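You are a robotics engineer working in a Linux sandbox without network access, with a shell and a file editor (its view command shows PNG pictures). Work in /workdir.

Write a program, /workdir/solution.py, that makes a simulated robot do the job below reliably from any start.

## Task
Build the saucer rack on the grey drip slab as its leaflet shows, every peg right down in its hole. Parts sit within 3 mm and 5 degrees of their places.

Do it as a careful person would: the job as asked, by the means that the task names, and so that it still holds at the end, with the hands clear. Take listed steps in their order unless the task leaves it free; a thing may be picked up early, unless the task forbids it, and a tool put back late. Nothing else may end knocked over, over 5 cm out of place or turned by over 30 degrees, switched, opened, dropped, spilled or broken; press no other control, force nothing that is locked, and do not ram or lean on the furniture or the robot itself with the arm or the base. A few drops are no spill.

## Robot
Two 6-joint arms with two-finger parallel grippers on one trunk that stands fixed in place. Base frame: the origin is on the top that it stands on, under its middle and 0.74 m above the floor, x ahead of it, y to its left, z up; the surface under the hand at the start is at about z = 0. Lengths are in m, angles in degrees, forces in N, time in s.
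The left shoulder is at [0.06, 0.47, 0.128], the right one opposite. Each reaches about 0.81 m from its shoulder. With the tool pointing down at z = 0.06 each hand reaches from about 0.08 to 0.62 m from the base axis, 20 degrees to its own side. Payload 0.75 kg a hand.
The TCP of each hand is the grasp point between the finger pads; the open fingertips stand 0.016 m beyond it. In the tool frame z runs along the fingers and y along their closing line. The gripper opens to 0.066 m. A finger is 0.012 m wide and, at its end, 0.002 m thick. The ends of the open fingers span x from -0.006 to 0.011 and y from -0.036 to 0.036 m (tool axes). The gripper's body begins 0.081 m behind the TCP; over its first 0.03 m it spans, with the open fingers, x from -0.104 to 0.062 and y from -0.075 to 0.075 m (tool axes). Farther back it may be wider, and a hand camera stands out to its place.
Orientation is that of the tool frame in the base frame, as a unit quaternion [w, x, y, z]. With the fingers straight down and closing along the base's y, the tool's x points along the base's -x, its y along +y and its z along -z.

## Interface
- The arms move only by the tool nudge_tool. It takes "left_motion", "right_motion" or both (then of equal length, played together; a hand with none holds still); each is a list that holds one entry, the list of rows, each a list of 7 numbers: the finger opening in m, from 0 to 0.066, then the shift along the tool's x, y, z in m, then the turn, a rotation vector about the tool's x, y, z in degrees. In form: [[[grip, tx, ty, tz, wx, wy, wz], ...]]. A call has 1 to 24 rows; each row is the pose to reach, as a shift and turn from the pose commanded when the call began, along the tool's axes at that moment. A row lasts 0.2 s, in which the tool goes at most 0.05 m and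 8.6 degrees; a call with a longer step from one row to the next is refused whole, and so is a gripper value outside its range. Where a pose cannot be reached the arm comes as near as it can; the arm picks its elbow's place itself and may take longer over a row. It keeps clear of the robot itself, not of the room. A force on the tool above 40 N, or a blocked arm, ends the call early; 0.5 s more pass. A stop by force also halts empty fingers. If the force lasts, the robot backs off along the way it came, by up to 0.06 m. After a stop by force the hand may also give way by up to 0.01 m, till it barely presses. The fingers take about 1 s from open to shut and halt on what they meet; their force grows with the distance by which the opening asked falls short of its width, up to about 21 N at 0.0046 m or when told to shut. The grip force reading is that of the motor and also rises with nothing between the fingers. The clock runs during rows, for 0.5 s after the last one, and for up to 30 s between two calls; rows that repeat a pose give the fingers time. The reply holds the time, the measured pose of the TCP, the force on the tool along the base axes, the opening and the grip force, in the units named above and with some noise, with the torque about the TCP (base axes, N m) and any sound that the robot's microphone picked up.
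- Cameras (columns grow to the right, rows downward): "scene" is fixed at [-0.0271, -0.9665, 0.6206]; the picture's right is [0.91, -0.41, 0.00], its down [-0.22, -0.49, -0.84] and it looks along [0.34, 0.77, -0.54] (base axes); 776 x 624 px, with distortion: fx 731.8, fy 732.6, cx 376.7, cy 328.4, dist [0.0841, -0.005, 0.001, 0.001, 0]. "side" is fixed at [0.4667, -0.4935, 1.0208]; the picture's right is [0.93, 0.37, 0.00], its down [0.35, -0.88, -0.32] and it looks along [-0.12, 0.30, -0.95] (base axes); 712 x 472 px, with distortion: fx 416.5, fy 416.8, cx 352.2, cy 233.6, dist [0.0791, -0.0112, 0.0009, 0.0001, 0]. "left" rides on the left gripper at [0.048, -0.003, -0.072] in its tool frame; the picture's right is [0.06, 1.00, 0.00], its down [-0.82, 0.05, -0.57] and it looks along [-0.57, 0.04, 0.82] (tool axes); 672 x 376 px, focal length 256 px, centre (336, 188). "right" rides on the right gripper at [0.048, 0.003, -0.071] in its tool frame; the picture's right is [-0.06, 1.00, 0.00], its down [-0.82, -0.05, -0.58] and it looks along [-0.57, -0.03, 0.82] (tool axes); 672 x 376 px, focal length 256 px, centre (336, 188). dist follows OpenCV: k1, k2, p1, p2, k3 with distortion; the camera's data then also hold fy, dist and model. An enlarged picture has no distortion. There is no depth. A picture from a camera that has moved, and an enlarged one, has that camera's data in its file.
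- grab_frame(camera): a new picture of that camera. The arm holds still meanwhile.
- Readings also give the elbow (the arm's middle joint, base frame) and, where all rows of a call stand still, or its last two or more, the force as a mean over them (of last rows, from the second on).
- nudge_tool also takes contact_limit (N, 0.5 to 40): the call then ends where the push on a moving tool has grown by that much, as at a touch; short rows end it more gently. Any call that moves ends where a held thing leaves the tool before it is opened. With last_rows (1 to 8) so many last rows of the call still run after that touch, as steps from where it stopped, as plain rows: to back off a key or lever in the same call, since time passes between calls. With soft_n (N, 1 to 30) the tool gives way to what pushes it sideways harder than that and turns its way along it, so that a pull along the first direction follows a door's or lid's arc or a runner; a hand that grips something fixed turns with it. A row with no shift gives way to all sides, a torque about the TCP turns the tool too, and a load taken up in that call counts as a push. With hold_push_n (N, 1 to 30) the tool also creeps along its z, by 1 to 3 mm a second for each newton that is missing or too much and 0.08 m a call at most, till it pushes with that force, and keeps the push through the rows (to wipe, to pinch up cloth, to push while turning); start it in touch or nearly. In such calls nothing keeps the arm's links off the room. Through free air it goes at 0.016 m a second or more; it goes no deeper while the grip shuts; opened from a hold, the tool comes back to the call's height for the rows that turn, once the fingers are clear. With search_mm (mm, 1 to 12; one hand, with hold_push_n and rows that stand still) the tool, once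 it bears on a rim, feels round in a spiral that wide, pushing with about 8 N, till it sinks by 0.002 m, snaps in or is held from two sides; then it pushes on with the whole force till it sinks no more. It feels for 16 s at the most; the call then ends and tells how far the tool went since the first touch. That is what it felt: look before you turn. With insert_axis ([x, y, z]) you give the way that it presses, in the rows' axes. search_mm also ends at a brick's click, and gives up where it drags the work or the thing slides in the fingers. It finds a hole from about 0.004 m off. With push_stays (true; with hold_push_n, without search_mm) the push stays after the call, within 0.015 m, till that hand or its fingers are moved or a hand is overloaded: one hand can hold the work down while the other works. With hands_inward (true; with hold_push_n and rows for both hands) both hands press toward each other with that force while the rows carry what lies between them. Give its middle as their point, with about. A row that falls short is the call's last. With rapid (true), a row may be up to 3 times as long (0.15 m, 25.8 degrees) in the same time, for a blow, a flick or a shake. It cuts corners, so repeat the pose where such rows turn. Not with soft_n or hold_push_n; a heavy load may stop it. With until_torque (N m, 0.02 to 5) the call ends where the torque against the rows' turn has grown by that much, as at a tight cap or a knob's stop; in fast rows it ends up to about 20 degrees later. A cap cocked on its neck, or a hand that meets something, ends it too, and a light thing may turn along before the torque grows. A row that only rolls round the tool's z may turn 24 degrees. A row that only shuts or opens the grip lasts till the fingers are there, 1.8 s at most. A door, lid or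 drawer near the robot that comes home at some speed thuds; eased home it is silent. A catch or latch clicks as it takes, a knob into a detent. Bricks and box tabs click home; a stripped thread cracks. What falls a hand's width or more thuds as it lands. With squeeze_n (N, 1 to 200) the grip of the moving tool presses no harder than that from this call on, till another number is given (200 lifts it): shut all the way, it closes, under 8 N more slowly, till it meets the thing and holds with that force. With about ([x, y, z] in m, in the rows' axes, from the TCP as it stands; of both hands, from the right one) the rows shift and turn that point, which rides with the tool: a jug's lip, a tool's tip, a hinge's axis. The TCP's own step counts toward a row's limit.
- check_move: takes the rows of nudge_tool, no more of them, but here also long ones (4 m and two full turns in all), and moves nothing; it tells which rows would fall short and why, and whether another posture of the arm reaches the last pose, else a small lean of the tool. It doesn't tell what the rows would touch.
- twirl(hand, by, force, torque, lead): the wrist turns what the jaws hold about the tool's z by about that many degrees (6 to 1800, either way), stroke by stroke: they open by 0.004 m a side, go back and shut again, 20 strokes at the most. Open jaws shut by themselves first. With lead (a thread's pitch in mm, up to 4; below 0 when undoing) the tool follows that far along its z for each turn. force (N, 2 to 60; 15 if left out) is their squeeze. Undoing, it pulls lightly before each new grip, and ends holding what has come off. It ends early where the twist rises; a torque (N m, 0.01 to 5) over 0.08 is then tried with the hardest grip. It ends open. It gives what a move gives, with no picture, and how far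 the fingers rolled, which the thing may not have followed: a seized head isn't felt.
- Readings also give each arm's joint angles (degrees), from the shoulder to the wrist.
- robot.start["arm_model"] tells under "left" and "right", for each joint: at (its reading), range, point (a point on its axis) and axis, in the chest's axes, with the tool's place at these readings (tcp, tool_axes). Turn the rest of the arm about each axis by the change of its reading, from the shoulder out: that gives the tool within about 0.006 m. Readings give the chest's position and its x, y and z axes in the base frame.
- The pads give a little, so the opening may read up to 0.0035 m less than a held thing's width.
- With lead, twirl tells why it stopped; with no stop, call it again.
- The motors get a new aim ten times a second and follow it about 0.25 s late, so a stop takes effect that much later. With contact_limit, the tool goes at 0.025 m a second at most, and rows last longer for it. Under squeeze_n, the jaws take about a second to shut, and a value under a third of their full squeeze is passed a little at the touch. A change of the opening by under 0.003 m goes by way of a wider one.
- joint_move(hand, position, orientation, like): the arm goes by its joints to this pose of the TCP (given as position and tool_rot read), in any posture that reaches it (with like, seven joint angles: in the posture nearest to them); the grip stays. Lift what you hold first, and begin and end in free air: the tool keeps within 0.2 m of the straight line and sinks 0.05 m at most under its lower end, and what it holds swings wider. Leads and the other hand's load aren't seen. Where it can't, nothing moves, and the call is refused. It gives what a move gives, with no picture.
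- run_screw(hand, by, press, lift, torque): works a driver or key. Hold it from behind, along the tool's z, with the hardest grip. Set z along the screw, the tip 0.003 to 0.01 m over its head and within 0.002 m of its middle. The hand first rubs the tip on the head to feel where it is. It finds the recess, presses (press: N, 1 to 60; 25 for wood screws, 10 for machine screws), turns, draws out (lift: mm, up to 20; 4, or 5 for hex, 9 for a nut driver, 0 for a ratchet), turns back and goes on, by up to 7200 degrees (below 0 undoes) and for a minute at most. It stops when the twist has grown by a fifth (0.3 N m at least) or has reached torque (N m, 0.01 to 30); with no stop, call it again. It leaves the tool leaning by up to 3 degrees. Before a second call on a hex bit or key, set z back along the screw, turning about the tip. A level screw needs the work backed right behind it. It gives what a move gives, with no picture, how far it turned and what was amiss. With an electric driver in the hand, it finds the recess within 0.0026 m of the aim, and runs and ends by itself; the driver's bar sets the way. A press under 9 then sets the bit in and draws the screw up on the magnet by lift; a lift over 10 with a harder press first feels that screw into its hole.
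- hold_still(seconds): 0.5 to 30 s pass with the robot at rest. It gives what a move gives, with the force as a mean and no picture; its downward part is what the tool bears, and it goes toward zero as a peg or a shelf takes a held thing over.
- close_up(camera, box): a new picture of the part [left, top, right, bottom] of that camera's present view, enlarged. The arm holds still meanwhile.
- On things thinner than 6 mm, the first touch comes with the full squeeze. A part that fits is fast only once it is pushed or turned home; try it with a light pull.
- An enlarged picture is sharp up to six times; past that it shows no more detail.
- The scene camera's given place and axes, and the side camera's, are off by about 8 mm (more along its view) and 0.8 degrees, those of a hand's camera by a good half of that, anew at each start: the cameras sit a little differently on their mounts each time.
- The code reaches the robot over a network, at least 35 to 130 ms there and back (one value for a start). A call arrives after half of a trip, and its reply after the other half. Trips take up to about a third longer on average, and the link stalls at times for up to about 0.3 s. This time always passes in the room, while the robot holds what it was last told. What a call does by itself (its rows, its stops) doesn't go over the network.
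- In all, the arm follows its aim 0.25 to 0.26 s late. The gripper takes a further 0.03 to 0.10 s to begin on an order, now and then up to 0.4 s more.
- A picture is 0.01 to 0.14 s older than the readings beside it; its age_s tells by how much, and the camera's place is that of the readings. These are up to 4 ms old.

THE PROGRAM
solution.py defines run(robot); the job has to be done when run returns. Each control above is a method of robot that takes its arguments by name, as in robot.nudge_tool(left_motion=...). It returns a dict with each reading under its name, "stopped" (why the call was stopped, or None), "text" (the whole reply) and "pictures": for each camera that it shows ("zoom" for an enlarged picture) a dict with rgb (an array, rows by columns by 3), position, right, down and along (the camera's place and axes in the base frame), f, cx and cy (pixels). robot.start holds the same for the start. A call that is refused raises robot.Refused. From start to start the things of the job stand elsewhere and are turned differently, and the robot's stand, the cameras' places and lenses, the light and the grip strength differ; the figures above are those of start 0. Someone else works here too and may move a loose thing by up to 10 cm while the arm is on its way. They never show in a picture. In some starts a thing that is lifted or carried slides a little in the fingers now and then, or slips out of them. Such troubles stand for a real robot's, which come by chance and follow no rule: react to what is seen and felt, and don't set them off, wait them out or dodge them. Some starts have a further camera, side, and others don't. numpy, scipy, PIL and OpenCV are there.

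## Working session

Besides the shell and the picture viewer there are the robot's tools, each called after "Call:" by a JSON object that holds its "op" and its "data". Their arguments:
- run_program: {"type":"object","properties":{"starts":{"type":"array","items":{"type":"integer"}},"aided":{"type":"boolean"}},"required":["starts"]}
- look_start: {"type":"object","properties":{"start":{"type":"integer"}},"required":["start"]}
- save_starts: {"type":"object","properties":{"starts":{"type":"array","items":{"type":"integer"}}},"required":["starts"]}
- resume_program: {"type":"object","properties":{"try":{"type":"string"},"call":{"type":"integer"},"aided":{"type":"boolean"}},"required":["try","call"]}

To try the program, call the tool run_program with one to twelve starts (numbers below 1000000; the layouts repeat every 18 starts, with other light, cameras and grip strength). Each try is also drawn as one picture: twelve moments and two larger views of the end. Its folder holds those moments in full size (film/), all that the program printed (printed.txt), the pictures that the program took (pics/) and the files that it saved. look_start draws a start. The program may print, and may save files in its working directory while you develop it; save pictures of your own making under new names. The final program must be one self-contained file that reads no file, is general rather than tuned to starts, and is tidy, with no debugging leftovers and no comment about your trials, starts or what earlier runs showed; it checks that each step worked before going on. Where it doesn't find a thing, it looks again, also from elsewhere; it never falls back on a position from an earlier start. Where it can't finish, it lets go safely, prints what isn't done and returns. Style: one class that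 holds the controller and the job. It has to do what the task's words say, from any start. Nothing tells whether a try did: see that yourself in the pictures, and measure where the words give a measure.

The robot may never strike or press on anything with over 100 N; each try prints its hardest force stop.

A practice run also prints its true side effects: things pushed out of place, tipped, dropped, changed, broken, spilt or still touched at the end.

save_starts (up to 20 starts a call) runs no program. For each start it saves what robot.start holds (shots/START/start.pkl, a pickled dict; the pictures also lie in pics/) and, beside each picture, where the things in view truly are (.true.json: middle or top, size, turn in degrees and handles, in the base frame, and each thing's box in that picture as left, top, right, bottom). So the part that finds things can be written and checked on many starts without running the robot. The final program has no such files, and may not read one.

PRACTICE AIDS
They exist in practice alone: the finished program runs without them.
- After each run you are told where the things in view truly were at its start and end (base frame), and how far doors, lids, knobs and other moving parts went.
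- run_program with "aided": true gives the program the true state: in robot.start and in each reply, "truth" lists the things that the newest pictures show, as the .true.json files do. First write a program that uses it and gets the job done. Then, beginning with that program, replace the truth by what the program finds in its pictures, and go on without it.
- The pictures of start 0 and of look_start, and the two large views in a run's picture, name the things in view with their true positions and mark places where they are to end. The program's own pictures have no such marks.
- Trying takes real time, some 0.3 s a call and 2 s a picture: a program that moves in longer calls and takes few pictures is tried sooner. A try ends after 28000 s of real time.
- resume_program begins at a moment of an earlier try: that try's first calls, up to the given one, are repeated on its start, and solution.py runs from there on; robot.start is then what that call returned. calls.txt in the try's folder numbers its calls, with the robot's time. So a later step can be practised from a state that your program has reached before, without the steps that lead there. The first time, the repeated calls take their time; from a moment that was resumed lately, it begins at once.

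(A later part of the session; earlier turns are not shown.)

```bash
cd /workdir; cat src/c_see.py src/d_find.py
```

```text
    # ------------------------------------------------------------ seeing

    def calibrate_camera(self, arm):
        """Finds the camera's true place on the hand from the outlines of the open fingers."""
        picture = self.call("grab_frame", camera=arm.name)["pictures"][arm.name]
        arm.white = table_white(picture["rgb"])
        mount, share = fit_mount(make_view(picture, arm.white), arm.given_mount, arm.gap)
        if share > 0.5:
            arm.camera = self.new_frame(arm, mount, spread(0.25, 0.2))

    def take_view(self, arm, box=None):
        """A picture of the hand camera, or an enlarged part of it, with the arm's state at that time."""
        if box is None:
            picture = self.call("grab_frame", camera=arm.name)["pictures"][arm.name]
        else:
            picture = self.call("close_up", camera=arm.name, box=box)["pictures"]["zoom"]
        view = make_view(picture, arm.white)
        view.arm, view.joints = arm, arm.joints
        view.covered = silhouette(view, [apply(inverse(arm.camera.local), finger_points(hull, arm.gap, side))
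                                         for hull in FINGER_HULLS for side in (-1, 1)])
        view.hidden = view.covered
        return view

    def camera_of(self, view):
        return self.tool_at(view.arm, view.joints) @ view.arm.camera.local

    def seen(self, view, part):
        """A part's pose in the frame of a view's camera."""
        if part is view.arm.held:
            return inverse(view.arm.camera.local) @ part.local
        return inverse(self.camera_of(view)) @ self.where(part)

    def edge_samples(self, view, part):
        """The samples of a part's edges that this view should show, in the part's frame."""
        seen = self.seen(view, part)
        eye = inverse(seen)[:3, 3]
        distance = np.linalg.norm(eye - np.clip(eye, *bounds(part.kind)))
        points, tangents, outward, kinds = outline(part.kind, eye, max(5 * distance / view.focal, 0.5 * MM))
        if part is view.arm.held:
            kinds = in_shadow(apply(part.local, points), kinds)
        local = apply(seen, points)
        pixels, normals = edge_normals(view, local, tangents @ seen[:3, :3].T, outward @ seen[:3, :3].T)
        keep = (local[:, 2] > 20 * MM) & in_sight(view, pixels, view.covered)
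        columns = [column[keep] for column in (points, tangents, outward, kinds)]
        if not keep.any():
            return columns
        depth, kinds = local[keep, 2:], kinds[keep]
        beside = [np.c_[(pixels + d * normals - view.centre)[keep] / view.focal, np.ones(keep.sum())] * depth
                  for d in (-2.5, 4)]
        clear = np.ones(keep.sum(), bool)
        for other in [part] + others(self.parts, part):
            back = inverse(self.seen(view, other))
            inner, outer = (entry(other.kind, back[:3, 3], rays @ back[:3, :3].T) for rays in beside)
            if other is part:
                clear &= np.isinf(outer) | (kinds == HOLE)
            elif SHAPES[other.kind].edge == WOOD:
                clear &= np.minimum(inner, outer) > np.where((kinds == HOLE) | (kinds == SHADED), 0.985, 1e3)
            else:
                clear &= inner > 0.985
        return [column[clear] for column in columns]

    def measure(self, view, part, samples, doubt):
        """Matches a part's edges with the picture. doubt is the covariance of its pose as seen.

        Returns the information and its pull on that pose, in the part's axes, and which samples match.
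        """
        points, tangents, outward, kinds = samples
        seen = self.seen(view, part)
        local = apply(seen, points)
        pixels, normals = edge_normals(view, local, tangents @ seen[:3, :3].T, outward @ seen[:3, :3].T)
        slopes = pixel_slopes(view, local, normals) @ seen[:3, :3]
        slopes = np.c_[slopes, np.cross(points, slopes)]
        floor = np.maximum(2.0, EDGE_WIDTH[kinds] * view.focal / local[:, 2])
        reach = np.clip(3 * np.sqrt(np.abs(((slopes @ doubt) * slopes).sum(1))), floor, 12 * floor)
        offsets, strength = find_edges(view, pixels, normals, kinds, reach)
        offsets = offsets - EDGE_BIAS[kinds]
        weights = strength / (1 + (3 * offsets / reach) ** 2) / (0.25 * floor) ** 2
        slopes = np.c_[slopes, np.ones(len(slopes))]
        information, pull = (slopes.T * weights) @ slopes, (slopes.T * weights) @ offsets
        error = MODEL_ERROR * (1 if SHAPES[part.kind].edge == WOOD else 3)
        softening = np.linalg.inv(np.eye(7) + information * error ** 2)
        matched = (strength > 0) & (np.abs(offsets) < 0.75 * floor)
        return (softening @ information)[:6, :6], (softening @ pull)[:6], matched

    def evidence(self, view, samples, doubt, least):
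        """The information in a view about the whole state, and its pull on it.

        doubt sets how far edges are looked for. A part counts if the least share of its edges match.
        """
        information, pull = np.zeros(doubt.shape), np.zeros(len(doubt))
        camera = self.twists(view.arm.camera)
        for part, own in zip(self.parts, samples):
            if len(own[0]) >= 6:
                slopes = adjoint(inverse(self.where(part))) @ (self.twists(part) - camera)
                weight, tug, matched = self.measure(view, part, own, slopes @ doubt @ slopes.T)
                if matched.mean() >= least:
                    information += slopes.T @ weight @ slopes
                    pull += slopes.T @ tug
        return information, pull

    def absorb(self, views):
        """Updates the whole estimate from one arm's views. Of several, each has a play of its own."""
        arm = views[0].arm
        present, play, size = arm.joints, arm.slot, len(self.covariance)
        self.set_joints(arm, views[0].joints)
        total, posterior = np.zeros(size), self.covariance
        for round_, share in enumerate((1.0, 0.7, 0.4, 0.2, 0.1, 0.0, 0.0)):
            if round_ % 2 == 0:
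                samples = [[self.edge_samples(view, part) for part in self.parts] for view in views]
            information, pull = np.zeros((size, size)), np.zeros(size)
            for view, own in zip(views, samples):
                arm.joints, arm.link = view.joints, forward(arm, view.joints + arm.offsets)[0]
                weight, tug = self.evidence(view, own, posterior + share ** 2 * self.covariance,
                                            0.3 * (round_ > 3))
                if len(views) > 1:
                    lost = weight[:, play] @ np.linalg.inv(np.diag(ARM_PLAY ** -2) + weight[play, play])
                    weight, tug = weight - lost @ weight[play], tug - lost @ tug[play]
                information, pull = information + weight, pull + tug
            posterior = np.linalg.solve(np.eye(size) + self.covariance @ information, self.covariance)
            step = posterior @ (pull + information @ total) - total
            self.amend(step)
            total += step
        self.covariance = (posterior + posterior.T) / 2
        self.set_joints(arm, present)

    def matches(self, views, part):
        """For all samples of a part's edges in the views: whether they show, and lie on a hole in the light."""
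        matched, holes = [], []
        for view in views:
            samples = self.edge_samples(view, part)
            if len(samples[0]) >= 6:
                matched += list(self.measure(view, part, samples, np.zeros((6, 6)))[2])
                holes += list((samples[3] == HOLE) & (part is not view.arm.held))
        return np.array(matched, bool), np.array(holes, bool)

    def agreement(self, views, part, unseen=1.0):
        """The share of a part's edges that the views show where expected; unseen if it is out of sight.

        The holes of a part that is not in the hand's shadow must show too, though they are fainter.
        """
        matched, holes = self.matches(views, part)
        shares = [scale * matched[group].mean() for group, scale in ((~holes, 1.0), (holes, 1.5))
                  if group.sum() >= 15]
        return min(shares, default=unseen)

    def look(self, arm, box=None):
        view = self.take_view(arm, box)
        self.absorb([view])
        return view

    def refit(self, view, local, deviation):
        """Fits the held part anew from a pose, and keeps the result if it agrees better with the view."""
        part = view.arm.held
        agreed, before = self.agreement([view], part), (part.local, self.covariance.copy())
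        part.local = local
        self.loosen(part, deviation, pose(PAD))
        self.absorb([view])
        if self.agreement([view], part) < agreed + 0.05:
            part.local, self.covariance = before

    def check_load(self, arm):
        """Measures how the held part sits in the fingers now, and returns the view."""
        part = arm.held
        self.loosen(part, CREEP, pose(PAD))
        view = self.look(arm)
        if self.agreement([view], part) < 0.7:
            self.refit(view, part.local, BENT)
        sunk = self.where(part)[2, 3] < bounds("holder")[1][2] + 2 * MM
        self.hide_known([view], (WOOD, TEAL) if sunk else (WOOD,), but=part)
        for most_pivot in (14, 60):
            local, gain = find_slip(view, arm.camera.local, part.kind, part.local, most_pivot)
            if gain > 5:
                self.refit(view, local, SLIPPED)
            if self.agreement([view], part) > 0.5:
                break
        if self.agreement([view], part) < 0.3:
            raise RuntimeError(f"the {part.kind} cannot be made out in the fingers")
        if "peg" in part.kind:
            corners = apply(self.seen(view, part), block(*bounds(part.kind)))
            pixels = np.clip(project(view, corners), 6, view.size - 6)
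            self.look(arm, [int(value) for value in (*(pixels.min(0) - 6), *(pixels.max(0) + 6))])
        return view
    # ------------------------------------------------------------ finding the parts

    def hide_known(self, views, colours=(WOOD,), but=None):
        """Marks the pixels of each view that the fingers or known parts of these colours account for."""
        for view in views:
            bodies = [apply(self.seen(view, part), piece.points) for part in self.parts
                      if SHAPES[part.kind].edge in colours and part is not but
                      for piece in part_solids(part.kind)]
            ahead = [body for body in bodies if body[:, 2].min() > 0.02]
            view.hidden = view.covered | silhouette(view, ahead)

    def colour_share(self, views, points, colour, least=0.05):
        """For each point, the share of the views with it in sight that show this colour there."""
        shown, seen = np.zeros(points.shape[:-1]), np.zeros(points.shape[:-1])
        for view in views:
            camera = self.camera_of(view)
            local, rays = apply(inverse(camera), points), points - camera[:3, 3]
            pixels = project(view, local)
            steep = -rays[..., 2] / np.linalg.norm(rays, axis=-1)
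            weight = (in_sight(view, pixels, view.hidden) & (local[..., 2] > 0.03)) * np.clip(4 * steep - 2, 0, 1)
            if colour not in view.masks:
                view.masks[colour] = np.float32(colour_mask(view, colour))
            shown += weight * sample(view.masks[colour], pixels)
            seen += weight
        return shown / np.maximum(seen, least)

    def off_cards(self, points):
        """Which points lie clear of the leaflets."""
        free = np.ones(points.shape[:-1], bool)
        for card in self.cards:
            free &= ((points + (0.01, 0, 0)) @ card.planes[:, :3].T + card.planes[:, 3]).max(-1) > 0
        return free

    def find_slab(self, view):
        """Adds the slab and its seats if a view shows it, turned so that its pins are in their places."""
        self.hide_known([view])
        score, place = best_footprint(self.colour_share([view], CELLS + SLAB_TOP * UP, SLATE), "slab")
        patch = np.mgrid[-12:13, -12:13, 19:20].reshape(3, -1).T
        pins = np.array([patch + (x, y, 0) for x, y, *_ in SHAPES["pins"].rods]) * MM
        choices = [place, place @ flat(0, 0, 0, np.pi)]
        wood = [self.colour_share([view], apply(choice, pins), WOOD).mean() for choice in choices]
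        if score > 0.6 and max(wood) > max(0.02, 2 * min(wood)):
            self.slab = self.new_part("slab", None, choices[np.argmax(wood)], ON_TABLE * (8, 8, 1, 1, 1, 3))
            self.new_part("pins", self.slab, np.eye(4), np.zeros(6))
            self.seats = [new_seat(kind, self.slab, local, HANDLING[kind].depth,
                                   place[:3, 1] if "peg" in kind else None) for kind, local in leaflet_steps()]
            self.absorb([view])

    def find_flat(self, views, kind):
        """Adds a part of this kind that rests flat on the table, if the views show one."""
        if "peg" not in kind:
            shares = []
            for height in (2 * MM, min(bounds(kind)[1][2] - 2 * MM, 30 * MM)):
                points = CELLS + height * UP
                share = self.colour_share(views, points, SHAPES[kind].edge)
                if kind == "holder":
                    share += 0.5 * self.colour_share(views, points, WOOD)
                shares.append(share * self.off_cards(points))
            score, place = best_footprint(np.minimum(*shares), kind)
            if score > 0.3:
                self.new_part(kind, None, place, ON_TABLE)

    def holder_seats(self, kind):
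        return [new_seat(kind, holder, flat(*hole), 16) for holder in self.known("holder")
                for hole in HOLDER_HOLES if "peg" in kind]

    def fit_in_seat(self, views, seat):
        """How well the views show a part in a seat, its pose, and whether it leans there."""
        places = self.place_of(seat) @ (leans()[:1] if seat.parent is self.slab else leans())
        core = np.linspace(*HANDLING[seat.kind].core, 12) * MM
        shares = self.colour_share(views, np.array([apply(place, core) for place in places]), WOOD, 1).mean(1)
        upright = (shares[0] > 0.6) * shares[0] * self.agreement(views, loose(seat.kind, places[0]), 0)
        if upright < 0.6 < shares[1:].max(initial=0):
            score, place = self.try_pose(views, seat.kind, places[1 + shares[1:].argmax()])
            if score - 0.2 > upright and apart(place, places[0])[0] < 5 * MM:
                return score - 0.2, place, True
        return upright, places[0], False

    def find_seated(self, views, kind):
        """Adds a part of this kind that sits in the holder or in the rack, if the views show one."""
        fits = [(*self.fit_in_seat(views, seat), seat) for seat in self.holder_seats(kind) + self.seats
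                if seat.kind == kind and not self.taken(seat)]
        score, place, leaning, seat = max(fits, key=itemgetter(0), default=(0, None, None, None))
        if score > 0.3:
            self.new_part(kind, seat.parent, inverse(self.where(seat.parent)) @ place,
                          ASTRAY if leaning else SEATED)

    def try_pose(self, views, kind, place):
        """Fits a part to the views from a rough pose: how well it agrees then, and its pose."""
        guess = loose(kind, place)
        for size in (8, 8, 6, 4, 3, 2, 1, 0.5, 0.5):
            doubt = adjoint(pose(np.mean(bounds(kind), 0))) * spread(size, size)
            information, pull = np.linalg.inv(doubt @ doubt.T), np.zeros(6)
            for view in views:
                samples = self.edge_samples(view, guess)
                if len(samples[0]) >= 6:
                    weight, tug, _ = self.measure(view, guess, samples, doubt @ doubt.T)
                    information, pull = information + weight, pull + tug
            guess.local = guess.local @ from_step(np.linalg.solve(information, pull))
        guess.local = max((guess.local @ twin for twin in twins(kind, with_flips=True)), key=itemgetter((2, 2)))
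        return self.agreement(views, guess, 0), guess.local

    def can_lie(self, kind, place):
        """Whether a part in this pose would be above the table and inside nothing that is known."""
        body = joined([(np.eye(4), part_solids(kind))])
        middle = apply(place, np.mean(bounds(kind), 0))
        return apply(place, body.points)[:, 2].min() > -3 * MM and nearest(self.room(), middle[None]) > MM

    def find_fallen(self, views, kind):
        """Adds a part of this kind in any pose, where the views agree on wood that nothing explains."""
        if kind != "holder":
            voxels = np.array([CELLS[::2, ::2] + height * UP for height in np.arange(4, 132, 2 * CELL / MM) * MM])
            stray = [(self.colour_share(views, layer, WOOD, least=2) > 0.75) & self.off_cards(layer)
                     for layer in voxels]
            labels = ndimage.label(ndimage.binary_dilation(stray, iterations=2))[0] * np.array(stray)
            sizes = np.bincount(labels.ravel())[1:]
            fits = [self.try_pose(views, kind, place) for label in np.argsort(-sizes)[:6] if sizes[label] > 15
                    for place in poses_along(voxels[labels == label + 1], kind)]
            places = [place for score, place in fits if score > 0.7 and self.can_lie(kind, place)]
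            if places:
                place = max(places, key=lambda place: self.matches(views, loose(kind, place))[0].sum())
                self.new_part(kind, None, place, ASTRAY)

    def find_cards(self, views):
        """Measures the leaflets that lean behind the parts, so that the hand keeps clear of them."""
        features = []
        for view in views:
            grey = np.clip(200 * view.channels[..., 2], 0, 255).astype(np.uint8)
            keys, codes = cv2.SIFT_create(contrastThreshold=0.02).detectAndCompute(grey, np.uint8(~view.covered))
            if len(keys) > 2:
                camera = self.camera_of(view)
                rays = np.c_[(cv2.KeyPoint_convert(keys) - 0.25 - view.centre) / view.focal, np.ones(len(keys))]
                rays = rays / np.linalg.norm(rays, axis=1, keepdims=True) @ camera[:3, :3].T
                features.append(Record(codes=codes, rays=rays, eye=camera[:3, 3]))
        points = np.concatenate([np.zeros((0, 3)), *(triangulate(*pair) for pair in combinations(features, 2))])
        points = points[(points[:, 0] > 0.45) & (points[:, 0] < 0.8) & (points[:, 2] > 0.022)]
        points = points[np.argsort(points[:, 1])]
        groups = np.split(points, 1 + np.flatnonzero(np.diff(points[:, 1]) > 0.06))
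        cards = [leaning_card(group) for group in groups if len(group) >= 12]
        self.cards = [solid(corners) for corners in cards if corners is not None]

    def review(self, views):
        """Updates the estimate from the views and forgets the parts that they do not bear out."""
        self.absorb(views)
        for part in self.parts:
            if part.kind in COUNTS and part is not views[0].arm.held and self.agreement(views, part) < 0.4:
                self.forget(part)

    def recognise(self, views):
        """Adds the parts that the views show and that the estimate lacks."""
        for view in views:
            if self.slab is None:
                self.find_slab(view)
        if self.slab is None:
            return
        self.review(views)
        if not self.cards:
            self.find_cards(views)
        for finder in (self.find_flat, self.find_seated, self.find_fallen):
            before = self.missing()
            for kind in before:
                self.hide_known(views)
                finder(views, kind)
            if self.missing() != before:
                self.review(views)
        self.hide_known(views)
        self.bare = np.maximum(self.bare, self.colour_share(views, CELLS, BARE) > 0.5)

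    def view_from(self, arm, spots):
        """Views from those of the spots that the hand has room for."""
        views = []
        for x, y, z, yaw, pitch in spots:
            joints = self.leaning_into_reach(arm, pose((x, y, z), pointing_down(yaw * DEG, pitch * DEG)))
            if joints is not None and clearance(self.hand_body(arm), self.tool_at(arm, joints), self.room()) > 0.015:
                self.travel(arm, self.tool_at(arm, joints))
                if arm.camera is None:
                    self.calibrate_camera(arm)
                if arm.camera is not None:
                    views.append(self.take_view(arm))
        return views

    def search(self):
        """Looks over the table for all that is missing, and again from elsewhere if need be."""
        self.park(self.left)
        if not self.right.held:
            self.set_grip(self.right, OPEN)
        views = []
        for spots in SEARCH:
            views += self.view_from(self.right, spots)
            self.recognise(views)
            self.unfound = self.missing()
            if not self.unfound:
                break
        if self.slab is None:
            raise RuntimeError("the drip slab is nowhere to be seen")

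    def align(self, view):
        """Starts an arm's calibration anew, with the wrist turned so that outlines lie on their colours."""
        arm = view.arm
        self.attach(arm.parent, None, pose(arm.shoulder), BASE_ERROR)
        self.covariance[arm.offset_slot] = self.covariance[:, arm.offset_slot] = 0
        self.covariance[arm.offset_slot, arm.offset_slot] = np.diag(JOINT_ERROR ** 2)
        arm.offsets, hand = np.zeros(6), pose(arm.hand * UP)
        wrist = self.tool_at(arm, view.joints) @ inverse(hand)
        turns = Rotation.from_rotvec(np.mgrid[-12:13, -12:13, -12:13].reshape(3, -1).T * DEG).as_matrix()
        scores = np.zeros(len(turns))
        for part in self.parts:
            points, _, outward, kinds = self.edge_samples(view, part)
            mask = cv2.GaussianBlur(np.float32(colour_mask(view, SHAPES[part.kind].edge)), (0, 0), 2)
            for way in (-1, 1) if (kinds != HOLE).any() else ():
                beside = apply(inverse(wrist) @ self.where(part), (points + way * 3 * MM * outward)[kinds != HOLE])
                pixels = project(view, apply(inverse(hand @ arm.camera.local), beside @ turns))
                scores -= way * sample(mask, pixels).sum(1)
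        tool = forward(arm, view.joints)[0] @ inverse(hand) @ pose(rotation=turns[scores.argmax()]) @ hand
        arm.offsets = backward(arm, tool) - view.joints

    def ready_left(self):
        """Calibrates the left arm on the parts that the right one has found."""
        self.set_grip(self.left, OPEN)
        views = self.view_from(self.left, LEFT_VIEWS)
        for view in views:
            self.align(view)
            self.absorb([view])
            self.absorb(views)
            if np.median([self.agreement(views, part, 0) for part in self.parts]) > 0.5:
                return
        raise RuntimeError("the left camera does not make out the parts")
```

```bash
cd /workdir; cat src/e_plan.py
```

```text
    # ------------------------------------------------------------ planning

    def room(self, *without):
        """All that the hand must keep clear of, as one body."""
        own = [solid(prism(0.02, 0, 0, 0.35, 0.05))]
        for arm in (self.right, self.left):
            x, y, _ = arm.shoulder
            own += [solid(prism(x, y, 0, 0.35, 0.088, 16))]
        parts = [(self.where(part), part_solids(part.kind)) for part in others(self.parts, *without)]
        return joined([(np.eye(4), own + self.cards), *parts])

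    def hand_body(self, arm):
        """The hand and what it holds, as one body in the tool's frame."""
        load = [(arm.held.local, part_solids(arm.held.kind))] if arm.held else []
        return joined([(np.eye(4), hand_solids(round(arm.gap / MM))), *load])

    def leaning_into_reach(self, arm, tool):
        """The joints for a tool pose, with the tool leant outwards as little as it takes, or None."""
        outward = tool[:3, 3] - arm.shoulder
        axis = np.cross(outward, UP) / np.linalg.norm(outward[:2])
        for lean in np.arange(0, 40, 2) * DEG:
            joints = self.joints_for(arm, pose(tool[:3, 3], turn(lean * axis) @ tool[:3, :3]))
            if joints is not None:
                return joints
        return None

    def column(self, arm, tool, height):
        """Joint positions from a tool pose straight up to a height, or as far as the arm gets."""
        rise, path = max(height - tool[2, 3], 0), []
        for step in np.linspace(0, rise, 1 + int(np.ceil(rise / 0.015))):
            joints = self.leaning_into_reach(arm, shifted(tool, step * UP))
            if joints is None:
                break
            path.append(joints)
        return path

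    def crossings(self, arm, first, last):
        """Ways between two joint positions: the direct one, then ones drawn in towards the shoulder."""
        count = 2 + int(row_lengths([first, last], lambda joints: forward(arm, joints)[0])[0])
        middle = self.tool_at(arm, (first + last) / 2)
        outward = (middle[:3, 3] - arm.shoulder) * (1, 1, 0)
        detours = [self.leaning_into_reach(arm, shifted(middle, (radius / np.linalg.norm(outward) - 1) * outward
                                                        + 0.03 * UP)) for radius in (0.38, 0.28)]
        share = np.linspace(0, 1, 2 * count)[1:, None]
        for via in [(first + last) / 2, *detours]:
            if via is not None:
                yield first + share * (last - first) + 4 * share * (1 - share) * (via - (first + last) / 2)

    def travel(self, arm, goal):
        """Takes the tool up, across and down to a pose, clear of everything that is known."""
        hand, room, start = self.hand_body(arm), self.room(arm.held), self.where(arm)
        ends = [(tool[:2, 3], min(clearance(hand, tool, room), 3 * MM) - MM) for tool in (start, goal)]
        if ends[1][1] < -4 * MM:
            raise RuntimeError(f"the {arm.name} hand has no room at its goal")

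        def spare(path):
            worst = 0
            for tool in (self.tool_at(arm, joints) for joints in path):
                wanted = min(15 * MM, *(gap + 0.2 * np.linalg.norm(tool[:2, 3] - at) for at, gap in ends))
                worst = min(worst, clearance(hand, tool, room) - wanted)
            return worst

        best = (-6 * MM, None)
        for height in max(start[2, 3], goal[2, 3]) + np.arange(0, 0.2, 0.025):
            up, down = self.column(arm, start, height) or [arm.joints], self.column(arm, goal, height)
            if not down:
                break
            for across in self.crossings(arm, up[-1], down[-1]):
                legs = [leg for leg in (up[1:], list(across), down[-2::-1]) if leg]
                margin = spare(across)
                if margin > best[0]:
                    best = max(best, (min(margin, spare(up[1:] + down[1:])), legs), key=lambda pair: pair[0])
                if best[0] == 0:
                    return self.follow(arm, legs)
        if best[1] is None:
            raise RuntimeError(f"the {arm.name} hand has no clear way")
        return self.follow(arm, best[1], 0.6)

    def best_turn(self, arm, kind, places, hold, room, facing=None):
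        """Of the poses that a part may have, the one that suits a hold best: its cost and that pose.

        The hand needs room there and on its way up.
        """
        options = []
        for place in places:
            tool = place @ hold
            joints = self.joints_for(arm, tool) if tool[2, 2] < -0.3 else None
            if joints is not None and self.joints_for(arm, drawn_back(tool, 0.045)) is not None:
                aside = 0 if facing is None else abs(tool[:3, 1] @ facing)
                strain = max(0, 40 * DEG - joints[2]) + max(0, 30 * DEG - joints[4])
                failed = sum(np.linalg.norm((tool - other)[:2, 3]) < 0.03 and apart(tool, other)[1] < 20 * DEG
                             for other in self.avoided)
                options.append((0.15 * abs(joints[5]) + aside + 3 * strain + 5 * abs(tool[2, 1]) + failed, place))
        hand, best = joined([(np.eye(4), hand_solids(round(opening(kind) / MM)))]), (np.inf, None)
        for cost, place in sorted(options, key=lambda option: option[0]):
            if cost >= best[0]:
                break
            tool, gap = above_floor(place @ hold, place, kind), np.inf
            for lift in (0, 0.015, 0.03, 0.045):
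                gap = min(gap, clearance(hand, drawn_back(tool, lift), room)) if gap > MM else gap
            cost += 4 * max(0, 1 - gap / (6 * MM)) ** 2
            if gap > MM and cost < best[0]:
                best = cost, place
        return best

    def place_of(self, seat):
        return self.where(seat.parent) @ seat.local

    def plan(self, arm, part, start, seat, without=()):
        """The cheapest way for an arm to take a part from a pose to a seat; with no seat, to lift it."""
        starts = [start @ twin for twin in twins(part.kind, with_flips=True)]
        room, best = self.room(part, *without), Record(cost=np.inf)
        for cost, hold in holds(part.kind):
            if cost >= best.cost:
                break
            pick_cost, place = self.best_turn(arm, part.kind, starts, hold, room)
            cost += pick_cost + 0.5 * sum(hold is other for other in self.tried)
            if seat and cost < best.cost:
                goals = [self.place_of(seat) @ twin for twin in twins(part.kind)]
                cost += self.best_turn(arm, part.kind, goals, hold, room, seat.facing)[0]
            if cost < best.cost:
                best = Record(cost=cost, arm=arm, part=part, seat=seat, hold=hold, twin=inverse(start) @ place)
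        return best

    def table_spots(self, arm, part, stance):
        """Some poses of a part in a stance on bare table, those between the hands first."""
        half, spots = np.abs(apply(stance, block(*bounds(part.kind))))[:, :2].max(0), []
        for yaw in np.arange(0, 180 if stance[2, 2] > 0.9 else 360, 45) * DEG:
            offsets = kernel_offsets(np.linalg.norm(half)) @ turn(yaw * UP)[:2, :2]
            near = (np.abs(offsets) - half).max(-1) < 0.012
            bare = cv2.filter2D(self.bare, -1, near / near.sum(), borderType=cv2.BORDER_CONSTANT) > 0.9
            spots += [flat(x, y, 0, yaw) @ stance for x, y, _ in CELLS[::15, ::15][bare[::15, ::15]]
                      if 0.1 < x < 0.5 and y > -0.48]
        middle, room = (arm.shoulder + self.right.shoulder) / 2 + (0.25, 0.05, 0), self.room(part)
        spots.sort(key=lambda spot: np.linalg.norm((spot[:3, 3] - middle)[:2]))
        body = joined([(np.eye(4), part_solids(part.kind))])
        free = (spot for spot in spots if clearance(body, shifted(spot, 8 * MM * UP), room) > 10 * MM)
        return islice(free, 0, 60, 3)

    def resting_places(self, arm, part):
        """Seats where an arm could put a part down for a while: in the holder, else on bare table.

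        A round part that lies may also be laid down again.
        """
        radius, _, length = bounds(part.kind)[1]
        stances = [np.eye(4)]
        if SHAPES[part.kind].rods and abs(self.where(part)[2, 2]) < 0.7:
            stances.append(from_step([-length / 2, 0, radius, 0, 90 * DEG, 0]))
        seats = [seat for seat in self.holder_seats(part.kind) if not self.taken(seat)]
        seats += [new_seat(part.kind, None, spot, 0) for stance in stances
                  for spot in self.table_spots(arm, part, stance)]
        return [seat for seat in seats if all(np.linalg.norm((self.place_of(seat) - tool)[:2, 3]) > 0.03
                                              for tool in self.avoided)]

    def relay(self, part, seat, limit):
        """A move to a resting place from where the right hand can fit a part for less than limit."""
        start, moves = self.where(part), []
        for arm in (self.right, self.left):
            for rest in self.resting_places(arm, part) if self.plan(arm, part, start, None).cost < limit else ():
                first = self.plan(arm, part, start, rest)
                if first.cost < limit:
                    second = self.plan(self.right, part, self.place_of(rest), seat)
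                    moves += [(first.cost + second.cost, first)] * bool(second.cost < limit)
                if len(moves) > 3:
                    break
            if moves:
                return min(moves, key=lambda move: move[0])[1]
        return None

    def in_the_way(self, part):
        """The pegs and bars that must leave the rack before a part can be lifted; None if that is no help."""
        def reachable(without):
            return self.plan(self.right, part, self.where(part), None, without).cost < np.inf

        out = [other for kind in ("tall peg", "bar", "short peg") for other in others(self.known(kind), part)
               if other.parent is self.slab]
        if not reachable(out):
            return None
        for other in out:
            carried = other.kind == "bar" and out[0].kind == "tall peg"
            if not carried and reachable(others(out, other)):
                out = others(out, other)
        return sorted(out, key=lambda other: other.kind != "bar")
```

```bash
cd /workdir; cat src/f_job.py; cat dev/drop.py dev/full.py dev/rec.py
```

```text
    # ------------------------------------------------------------ picking and placing

    def settle(self, arm, goal, tolerance, points=((0, 0, 0),)):
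        """Goes to a pose and corrects until some points on the tool are sideways within a tolerance."""
        for speed in (0.3, 0.1, 0.1, 0.1):
            self.go_straight(arm, goal, speed)
            miss = apply(self.where(arm), points) - apply(goal, points)
            if np.linalg.norm(miss[:, :2], axis=1).max() < tolerance and np.abs(miss[:, 2]).max() < 1.5 * MM:
                break

    def confirm(self, view, *parts):
        """Forgets the first of these parts that is not where it should be in a view."""
        for part in parts:
            if part and part.kind in COUNTS and self.agreement([view], part) < 0.35:
                self.forget(part)
                raise RuntimeError(f"the {part.kind} is not where it should be")

    def pick(self, move):
        """Grips a part and lifts it clear."""
        arm, part, twin, hold = move.arm, move.part, move.twin, move.hold

        def above(height):
            place = self.where(part) @ twin
            return drawn_back(above_floor(place @ hold, place, part.kind), height)

        self.tried.append(hold)
        arm.width = np.ptp(bounds(part.kind), 0) @ np.abs(hold[:3, 1])
        top = apply(self.where(part), block(*bounds(part.kind)))[:, 2].max()
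        hover = max(top - apply(above(0), PAD)[2] + 0.03, 0.045)
        for other in self.parts:
            self.loosen(other, DRIFT * (other.kind in COUNTS))
        if arm.grip != opening(part.kind):
            self.set_grip(arm, opening(part.kind))
        self.travel(arm, above(hover))
        self.confirm(self.look(arm), part.parent, part)
        self.go_straight(arm, above(hover - 0.015), 0.3)
        self.confirm(self.look(arm), part.parent, part)
        self.settle(arm, above(0), 1.2 * MM)
        self.set_grip(arm, 0.0)
        if not self.holds_it(arm):
            self.forget(part)
            raise RuntimeError(f"the fingers have missed the {part.kind}")
        offset = to_step(pose(-PAD) @ inverse(self.where(arm)) @ self.where(part) @ twin @ hold @ pose(PAD))
        local = pose(PAD) @ from_step(offset * (1, 0, 1, 0, 1, 0)) @ pose(-PAD) @ inverse(hold)
        self.attach(part, arm, local, GRIPPED, pose(PAD))
        arm.held = part
        self.go_straight(arm, shifted(self.where(arm), 0.035 * UP), 0.25)
        self.check_load(arm)

    def mates(self, seat, twin):
        """Where the feet of a part belong, as the parts that are to carry it stand now."""
        feet = apply(self.place_of(seat) @ twin, feet_of(seat.kind))
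        for part in self.parts:
            for socket in apply(self.where(part), np.reshape(SOCKETS.get(part.kind, []), (-1, 3))):
                feet[np.linalg.norm(feet - socket, axis=1) < 4 * MM, :2] = socket[:2]
        return feet

    def misses(self, part, seat, twin):
        """How far each foot of a part is from where it belongs."""
        return apply(self.where(part), feet_of(part.kind)) - self.mates(seat, twin)

    def poised(self, seat, twin, heights, share=0.5):
        """The pose of a part whose feet are at these heights above their mates.

        The point that lies a share of the way from its first foot to its last is centred.
        """
        rotation = (self.place_of(seat) @ twin)[:3, :3]
        targets = self.mates(seat, twin) + np.reshape(heights, (-1, 1)) * UP
        way = targets[-1] - targets[0]
        rotation = turn(np.cross(rotation[:, 0], way) / max(np.linalg.norm(way), MM)) @ rotation
        origins = targets - feet_of(seat.kind) @ rotation.T
        return pose((1 - share) * origins[0] + share * origins[-1], rotation)

    def insert(self, arm, seat, twin, offset):
        """One attempt to bring the held part down onto its seat. Returns whether it got there."""
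        part = arm.held

        def tool(heights, share=0.5):
            place = self.poised(seat, twin, seat.depth + np.multiply(heights, MM), share)
            return shifted(place, offset) @ inverse(part.local)

        def heights_left():
            self.check_load(arm)
            return self.misses(part, seat, twin)[:, 2]

        aside = tool(0)[:3, :2] @ HANDLING[part.kind].aside * (MM, MM, 0)
        self.travel(arm, shifted(tool(35), aside * (seat.parent is self.slab)))
        self.confirm(self.check_load(arm), seat.parent)
        self.go_straight(arm, tool(16), 0.3)
        self.confirm(self.check_load(arm), seat.parent)
        for share, before, after in BAR_ENTRY if part.kind == "bar" else LEVEL_ENTRY:
            self.settle(arm, tool(before, share), 0.6 * MM, apply(part.local, feet_of(part.kind)))
            if seat.depth:
                self.go_straight(arm, tool(after, share), 0.1, free=False)
        if seat.depth and heights_left().mean() > seat.depth - 2.5 * MM:
            return False
        self.go_straight(arm, tool(-seat.depth / MM - 3), 0.2, free=False)
        return heights_left().max() < max(3 * MM, seat.depth / 3)

    def place(self, arm, seat):
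        """Sets the held part down on a seat, presses it home, centres it in its play and lets go."""
        part, goal, stray = arm.held, self.place_of(seat), 0
        for x, y in OFFSETS:
            place = self.best_turn(arm, part.kind, [goal @ twin for twin in twins(part.kind)],
                                   inverse(part.local), self.room(part), seat.facing)[1]
            if place is None:
                raise RuntimeError(f"there is no room to set the {part.kind} down")
            twin, offset = inverse(goal) @ place, np.array([x, y, 0]) * MM - stray / 2
            if self.insert(arm, seat, twin, offset):
                break
            stray = np.clip(self.misses(part, seat, twin).mean(0) - offset, -1.5 * MM, 1.5 * MM) * (1, 1, 0)
            print(f"The {part.kind} has not gone in; trying again.")
            self.go_straight(arm, shifted(self.where(arm), (seat.depth + 0.02) * UP), 0.25)
            self.check_load(arm)
        else:
            raise RuntimeError(f"the {part.kind} does not go into its place")
        self.go_straight(arm, self.place_of(seat) @ twin @ inverse(part.local), 0.1, free=False)
        self.release(arm)
        local = inverse(self.where(seat.parent)) @ self.poised(seat, twin, 0)
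        self.attach(part, seat.parent, local, SEATED if seat.depth else ASTRAY)
        self.go_straight(arm, drawn_back(self.where(arm), 0.045), 0.4)
        self.confirm(self.look(arm), part.parent, part)

    def rests_in_reach(self, arm, tilt):
        """The resting places that the grip on the held part allows, each with the part's tilted pose."""
        part, room = arm.held, self.room(arm.held)
        for seat in self.resting_places(arm, part):
            places = [self.place_of(seat) @ twin @ tilt for twin in twins(part.kind)]
            place = self.best_turn(arm, part.kind, places, inverse(part.local), room)[1]
            if place is not None:
                yield seat, place

    def lay_down(self, arm):
        """Lowers the held part onto bare table just as it hangs, and leaves it to be found again.

        A rail or a bar that is held across its thickness is rolled so far that it settles flat.
        """
        part, now = arm.held, self.where(arm.held)
        tilt = pose(rotation=turn(-heading(now) * UP) @ now[:3, :3])
        if abs(part.local[1, 2]) > 0.7:
            tilt = pose(rotation=turn([-40 * DEG, 0, 0]))
        rests = self.rests_in_reach(arm, shifted(tilt, -lowest_point(tilt, part.kind) * UP))
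        place = next((place for seat, place in rests if seat.parent is None), None)
        if place is None:
            raise RuntimeError(f"there is nowhere to put the {part.kind} down")
        tool = above_floor(place @ inverse(part.local), place, part.kind)
        self.travel(arm, shifted(tool, 0.03 * UP))
        self.go_straight(arm, tool, 0.2, free=False)
        self.release(arm)
        self.forget(part)
        self.go_straight(arm, drawn_back(self.where(arm), 0.045), 0.4)

    def put_aside(self, arm):
        """Puts the held part down properly in a resting place, or failing that just as it hangs."""
        self.park(self.left if arm is self.right else self.right)
        for seat, _ in islice(self.rests_in_reach(arm, np.eye(4)), 0, 5, 4):
            with suppress(RuntimeError):
                return self.place(arm, seat)
            self.recover(arm)
            if not arm.held:
                return None
        return self.lay_down(arm)

    def release(self, arm):
        self.set_grip(arm, opening(arm.held.kind))
        arm.held = None

    def recover(self, arm):
        """After a setback: notes a part that has left the fingers, frees the hand and lifts it."""
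        self.take_reading(arm, self.call("hold_still", seconds=1.0))
        if arm.held and not self.holds_it(arm):
            self.forget(arm.held)
            arm.held = None
        else:
            self.avoided.append(self.where(arm))
        if not (arm.held or arm.grip):
            self.set_grip(arm, min(arm.gap + 0.012, OPEN))
        way_up = self.column(arm, self.where(arm), min(self.where(arm)[2, 3] + 0.05, 0.2))
        if len(way_up) > 1:
            self.follow(arm, [way_up[1:]], 0.3)

    def park(self, arm):
        """Takes a hand back to its own side, unless it is there."""
        rest = pose((0.3, 0.85 * arm.shoulder[1], 0.27), pointing_down(0))
        if arm.joints[2] < LEAST_BEND + 10 * DEG and self.where(arm)[2, 3] > 0.19:
            self.unfold(arm, rest)
        elif abs(self.where(arm)[1, 3]) < 0.35 or self.where(arm)[2, 3] < 0.2:
            self.travel(arm, rest)

    # ------------------------------------------------------------ the job

    def sits_in(self, part, seat):
        """Whether a part is right down in a seat."""
        for twin in twins(seat.kind, with_flips=True) if part.kind == seat.kind else []:
            offset = inverse(self.place_of(seat)) @ self.where(part) @ twin
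            miss = apply(offset, feet_of(part.kind)) - feet_of(part.kind)
            if np.abs(miss[:, :2]).max() < 3 * MM and miss[:, 2].max() < 2 * MM and lean_of(offset) < 5 * DEG:
                return part.parent is None or part.parent is seat.parent
        return False

    def taken(self, seat):
        """Whether any part has its foot in a seat."""
        return any(np.linalg.norm((self.where(part) - self.place_of(seat))[:3, 3]) < 8 * MM
                   for part in self.parts if part.kind in HANDLING)

    def empty_seats(self):
        return [seat for seat in self.seats if not any(self.sits_in(part, seat) for part in self.parts)]

    def spares(self, kind):
        """The parts of a kind that sit in no seat of the rack and carry nothing."""
        feet = np.concatenate([np.zeros((0, 3))] + [apply(self.where(part), feet_of(part.kind))
                                                    for part in self.parts if part.kind in HANDLING])
        return [part for part in self.known(kind) if not any(self.sits_in(part, seat) for seat in self.seats)
                and all(np.linalg.norm(feet - apply(self.where(part), socket), axis=1).min() > 10 * MM
                        for socket in SOCKETS.get(kind, []))]

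    def best_move(self, parts, seat):
        """The move of the handiest part to a seat, or first to a place from where that is easier."""
        moves = [self.plan(self.right, part, self.where(part), seat) for part in parts]
        move = min(moves, key=lambda move: move.cost, default=Record(cost=np.inf))
        if move.cost > AWKWARD:
            move = next(filter(None, (self.relay(part, seat, move.cost - 1) for part in parts)), move)
        return move if move.cost < np.inf else None

    def astray(self, part):
        """Whether a spare part lies askew, or on the slab."""
        place = inverse(self.where(self.slab)) @ self.where(part)
        middle = apply(place, np.mean(bounds(part.kind), 0))
        return lean_of(place) > 20 * DEG or beyond_footprint("slab", middle) < 0

    def lift_out(self, part):
        """Takes a part from where it is to a resting place."""
        move = self.plan(self.right, part, self.where(part), None)
        if move.cost == np.inf:
            raise RuntimeError(f"the {part.kind} cannot be lifted out")
        self.park(self.left)
        self.pick(move)
        self.put_aside(self.right)

    def fill(self, seat):
        """Moves a part towards a seat. One that has gone astray comes first, while there is room round it."""
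        parts = self.spares(seat.kind)
        strays = [part for part in parts if self.astray(part)]
        move = self.best_move(strays, seat)
        for part in strays if move is None else ():
            obstacles = self.in_the_way(part)
            if obstacles is not None:
                for other in obstacles + [part]:
                    self.lift_out(other)
                return
        move = move or self.best_move(others(parts, *strays), seat)
        if move is None:
            raise RuntimeError(f"no {seat.kind} is within reach")
        self.park(self.left if move.arm is self.right else self.right)
        if move.arm is self.left:
            self.ready_left()
        self.pick(move)
        self.place(move.arm, move.seat)
        self.setbacks, self.tried = 0, []

    def inspect(self):
        """Measures the heights in the finished rack anew. Those of the bars show the tall pegs' too."""
        self.park(self.left)
        self.set_grip(self.right, OPEN)
        x, y, _ = self.where(self.slab)[:3, 3]
        views = self.view_from(self.right, [(x + dx, y + dy, *rest) for dx, dy, *rest in INSPECTION])
        for part in self.parts:
            if part.kind in HANDLING and part.kind != "tall peg":
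                self.loosen(part, spread((0, 0, 1), (0.3, 0.3, 0)))
        self.review(views)

    def advance(self):
        """Takes the next step. Returns whether the rack is finished."""
        empty, laden = self.empty_seats(), [arm for arm in (self.left, self.right) if arm.held]
        lacking = self.missing() not in ([], self.unfound) or (empty and not self.spares(empty[0].kind))
        if lacking or self.slab is None or (self.setbacks % 3 == 2 and not laden):
            self.search()
        if laden:
            self.put_aside(laden[0])
            return False
        empty = self.empty_seats()
        if empty:
            self.fill(empty[0])
            return False
        self.inspect()
        return not self.empty_seats()

    def let_go(self, arm):
        """Ends with a hand empty and clear of the rack."""
        with suppress(RuntimeError):
            if arm.held:
                self.put_aside(arm)
        with suppress(RuntimeError):
            if arm.held:
                self.forget(arm.held)
                self.release(arm)
            self.park(arm)

    def run(self):
        for _ in range(MOST_STEPS):
            try:
                if self.setbacks >= MOST_SETBACKS or self.advance():
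                    break
            except RuntimeError as setback:
                print(f"Setback: {setback}.")
                self.setbacks += 1
                for arm in (self.left, self.right):
                    with suppress(RuntimeError):
                        self.recover(arm)
        for arm in (self.left, self.right):
            self.let_go(arm)
        left_out = [seat.kind for seat in self.empty_seats()] if self.seats else ["every part"]
        print("Not in place: " + ", ".join(left_out) + "." if left_out else "The rack is built.")


def run(robot):
    RackBuilder(robot).run()
def extra(b, R):
    """lets a few parts go in mid-carry, to exercise the recovery"""
    rng = np.random.default_rng(int(1e4 * np.abs(R.start["right_position"]).sum()))
    plan = {"short peg": rng.integers(6), "tall peg": rng.integers(4)}
    plan.update([[("rail", rng.integers(2)), ("bar", rng.integers(2)), ("cup", 0)][rng.integers(3)]])
    b.say("DROPS", plan); seen = {}; armed = [0]
    place, send = b.place, b.send
    def placing(arm, seat):
        if seat.parent is b.slab:
            seen[seat.kind] = seen.get(seat.kind, -1) + 1
            armed[0] = plan.get(seat.kind) == seen[seat.kind]
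        return place(arm, seat)
    def sending(arm, aims, grips=None, **k):
        if armed[0] and len(aims) > 5:
            armed[0] = 0; i = int(len(aims) * rng.uniform(0.15, 0.8)); aims = aims[:i + 2] + [aims[i + 1]] * 8
            grips = [0.0] * i + [min(HANDLING[arm.held.kind].width * MM + 0.008, OPEN)] * 4 + [0.0] * 6
            b.say("LETTING GO", arm.held.kind, b.tool_at(arm, aims[i])[:3, 3])
        return send(arm, aims, grips, **k)
    b.place, b.send = placing, sending
import sys, builtins


def install(b, R):
    """logs the steps of a try to trace.txt and draws overlays"""
    out = open("trace.txt", "w"); U = spread(1, 1); t0 = time.time(); G = globals()
    def say(*a):
        print(f"{R.t:6.1f} c{len(R.log):<4}", *a, file=out, flush=True)
    b.say = say
    def tell(*a):
        say('PRINT', *a)
        if a[0][:3] in ('The', 'Not', 'Giv') and 'again' not in a[0]: sys.stdout.write(a[0][:200] + chr(10))
    G['print'] = lambda *a, **k: builtins.print(*a, **k) if k else tell(*a)
    def fmt(v): return "[" + " ".join(f"{x:.1f}" for x in np.ravel(v)) + "]"
    def name(p): return "None" if p is None else f"{getattr(p, 'kind', 'arm')}#{[q is p for q in b.frames].index(True)}"
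    def wrap(name, before=None, after=None):
        f = getattr(b, name)
        def g(*a, **k):
            if before: before(*a, **k)
            try: r = f(*a, **k)
            except (RuntimeError, LookupError) as e:
                if not getattr(e, "told", 0): say("  !!", name, e); e.told = 1
                if type(e) not in (RuntimeError, LookupError): say(traceback.format_exc())
                raise
            if after: after(r, *a, **k)
            return r
        setattr(b, name, g)
    def moved(r, arm, goal, speed=0, free=True, **k):
        e = b.where(arm)[:3, 3] - goal[:3, 3]; rot = Rotation.from_matrix(b.where(arm)[:3, :3] @ goal[:3, :3].T).as_rotvec()
        say("    go" if free else "    PUSH", f"z{goal[2,3]*1e3:.0f}", "err", fmt(e / MM), fmt(rot / DEG), "F", fmt(r[arm.name + "_wrist_force"]), f"gap {arm.gap*1e3:.1f}")
    wrap("go_straight", after=moved)
    wrap("travel", after=lambda r, arm, goal, *a, **k: say("    travel", arm.name, fmt(goal[:3, 3] / MM), "err", fmt((b.where(arm) - goal)[:3, 3] / MM), f"gap {arm.gap*1e3:.1f}"))
    wrap("set_grip", after=lambda r, arm, o: say("    grip", o, f"gap {arm.gap*1e3:.1f}", r[arm.name + "_finger_force"]))
    wrap("pick", before=lambda m: say("PICK", m.arm.name, name(m.part), fmt(b.where(m.part)[:3, 3] / MM), "pitch", round(np.arcsin(m.hold[0, 2]) / DEG), fmt(apply(m.hold, PAD) / MM), "yaw", round(heading(m.twin) / DEG), f"cost {m.cost:.1f} real {time.time()-t0:.0f}"))
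    wrap("place", before=lambda arm, seat: say("PLACE", arm.name, seat.kind, name(seat.parent), fmt(b.place_of(seat)[:3, 3] / MM)))
    wrap("insert", after=lambda r, arm, seat, twin, offset: say("  insert", r, fmt(offset[:2] / MM), "feet", fmt((apply(b.where(arm.held), feet_of(seat.kind)) - b.mates(seat, twin)) / MM)))
    wrap("plan", after=lambda r, arm, part, start, seat, *a: say("  plan", arm.name, name(part), seat and name(seat.parent), f"{r.cost:.2f}"))
    wrap("forget", before=lambda p: say("  FORGET", name(p), fmt(b.where(p)[:3, 3] / MM)))
    wrap("new_part", after=lambda r, *a: say("  NEW", name(r), "in", name(r.parent), fmt(to_step(b.where(r)) / U)))
    wrap("try_pose", after=lambda r, views, kind, place: say("   try", kind, f"{r[0]:.2f}", fmt(to_step(r[1]) / U)))
    for n in ("search", "inspect", "recover", "ready_left", "put_aside", "lay_down", "relay", "let_go", "lift_out", "in_the_way"):
        wrap(n, before=lambda *a, n=n: say(n.upper(), f"real {time.time()-t0:.0f}"))
    slip = G["find_slip"]
    def logged(view, mount, kind, local, most):
        r = slip(view, mount, kind, local, most)
        say(f"     slip gain {r[1]:.1f}", fmt(to_step(pose(-PAD) @ r[0] @ inverse(local) @ pose(PAD)) / U), "JUMP" * bool(r[1] > 5))
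        return r
    G["find_slip"] = logged
    count = [0]; before = {}
    def taken(view, arm, box=None, scale=1.0):
        count[0] += 1; view.number, view.zoom, view.scale = count[0], box, scale
        view.png = list(R.log[-1][2]["pictures"].values())[0]["rgb"]; view.truth = R.log[-1][2].get("truth")
    wrap("take_view", after=taken)
    def pre(views):
        before.clear(); before.update({(id(v), id(p)): inverse(b.camera_of(v)) @ b.where(p) for p in b.parts for v in views})
    def looked(r, views):
        for view in views: draw(view)
    def draw(view):
        arm, txt = view.arm, []
        rgb = cv2.imdecode(view.png, 1)
        im = cv2.resize(np.clip(255 * (0.85 * rgb[..., ::-1] / arm.white.mean()) ** 0.8, 0, 255).astype(np.uint8), None, fx=1.5, fy=1.5, interpolation=cv2.INTER_CUBIC)
        for p in b.parts:
            s = b.edge_samples(view, p)
            if len(s[0]) < 6: continue
            seen = inverse(b.camera_of(view)) @ b.where(p)
            ok = b.measure(view, p, s, np.zeros((6, 6)))[2]
            for q, good in zip(project(view, apply(seen, s[0])), ok):
                cv2.circle(im, tuple(int(round(v)) for v in (q + 0.5) * 1.5 / view.scale - 0.5), 1, (0, 255, 0) if good else (0, 0, 255), -1)
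            d = to_step(inverse(before[id(view), id(p)]) @ seen) / U
            if p is arm.held: txt.insert(0, f"HELD {ok.mean():.2f}/{len(ok)} d{fmt(d)} sd{fmt(np.sqrt(np.diag(b.covariance)[p.slot]) / U)}")
            elif (ok.mean() < 0.5 and len(ok) > 14) or np.abs(d[:3]).max() > 1.5: txt.append(f"{name(p)} {ok.mean():.2f}/{len(ok)} d{fmt(d[:3])}")
        say(f"    look{view.number}", "zoom" if view.zoom else "", "; ".join(txt))
        cv2.imwrite(f"look{view.number:03d}.jpg", im)
    wrap("absorb", before=pre, after=looked)


def run(robot):
    R = Recorder(robot); b = RackBuilder(R); install(b, R); globals().get('extra', lambda *a: 0)(b, R)
    try:
        b.run()
    except Exception:
        b.say(traceback.format_exc()); builtins.print(traceback.format_exc()[-300:])
    for k, p in enumerate(b.parts):
        b.say("end", k, p.kind, (to_step(inverse(b.where(b.slab)) @ b.where(p)) / spread(1, 1)).round(1))
    b.say("offsets", b.right.offsets / DEG, "band", b.right.band / DEG)
    R.dump()
import pickle, time, traceback
np.set_printoptions(precision=2, suppress=True, linewidth=200)


class Recorder:
    def __init__(s, robot):
        s.r, s.start, s.log, s.Refused = robot, robot.start, [], robot.Refused
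        s.t = 0.0

    def __getattr__(s, name):
        def call(**kw):
            reply = getattr(s.r, name)(**kw)
            r = dict(reply)
            r["pictures"] = {k: {**p, "rgb": cv2.imencode(".png", p["rgb"])[1]} for k, p in reply.get("pictures", {}).items()}
            s.log.append((name, kw, r))
            s.t = reply.get("time_s", s.t)
            return reply
        return call

    def dump(s, extra=None):
        pickle.dump(dict(start=s.start, log=s.log, extra=extra), open("log.pkl", "wb"))
```

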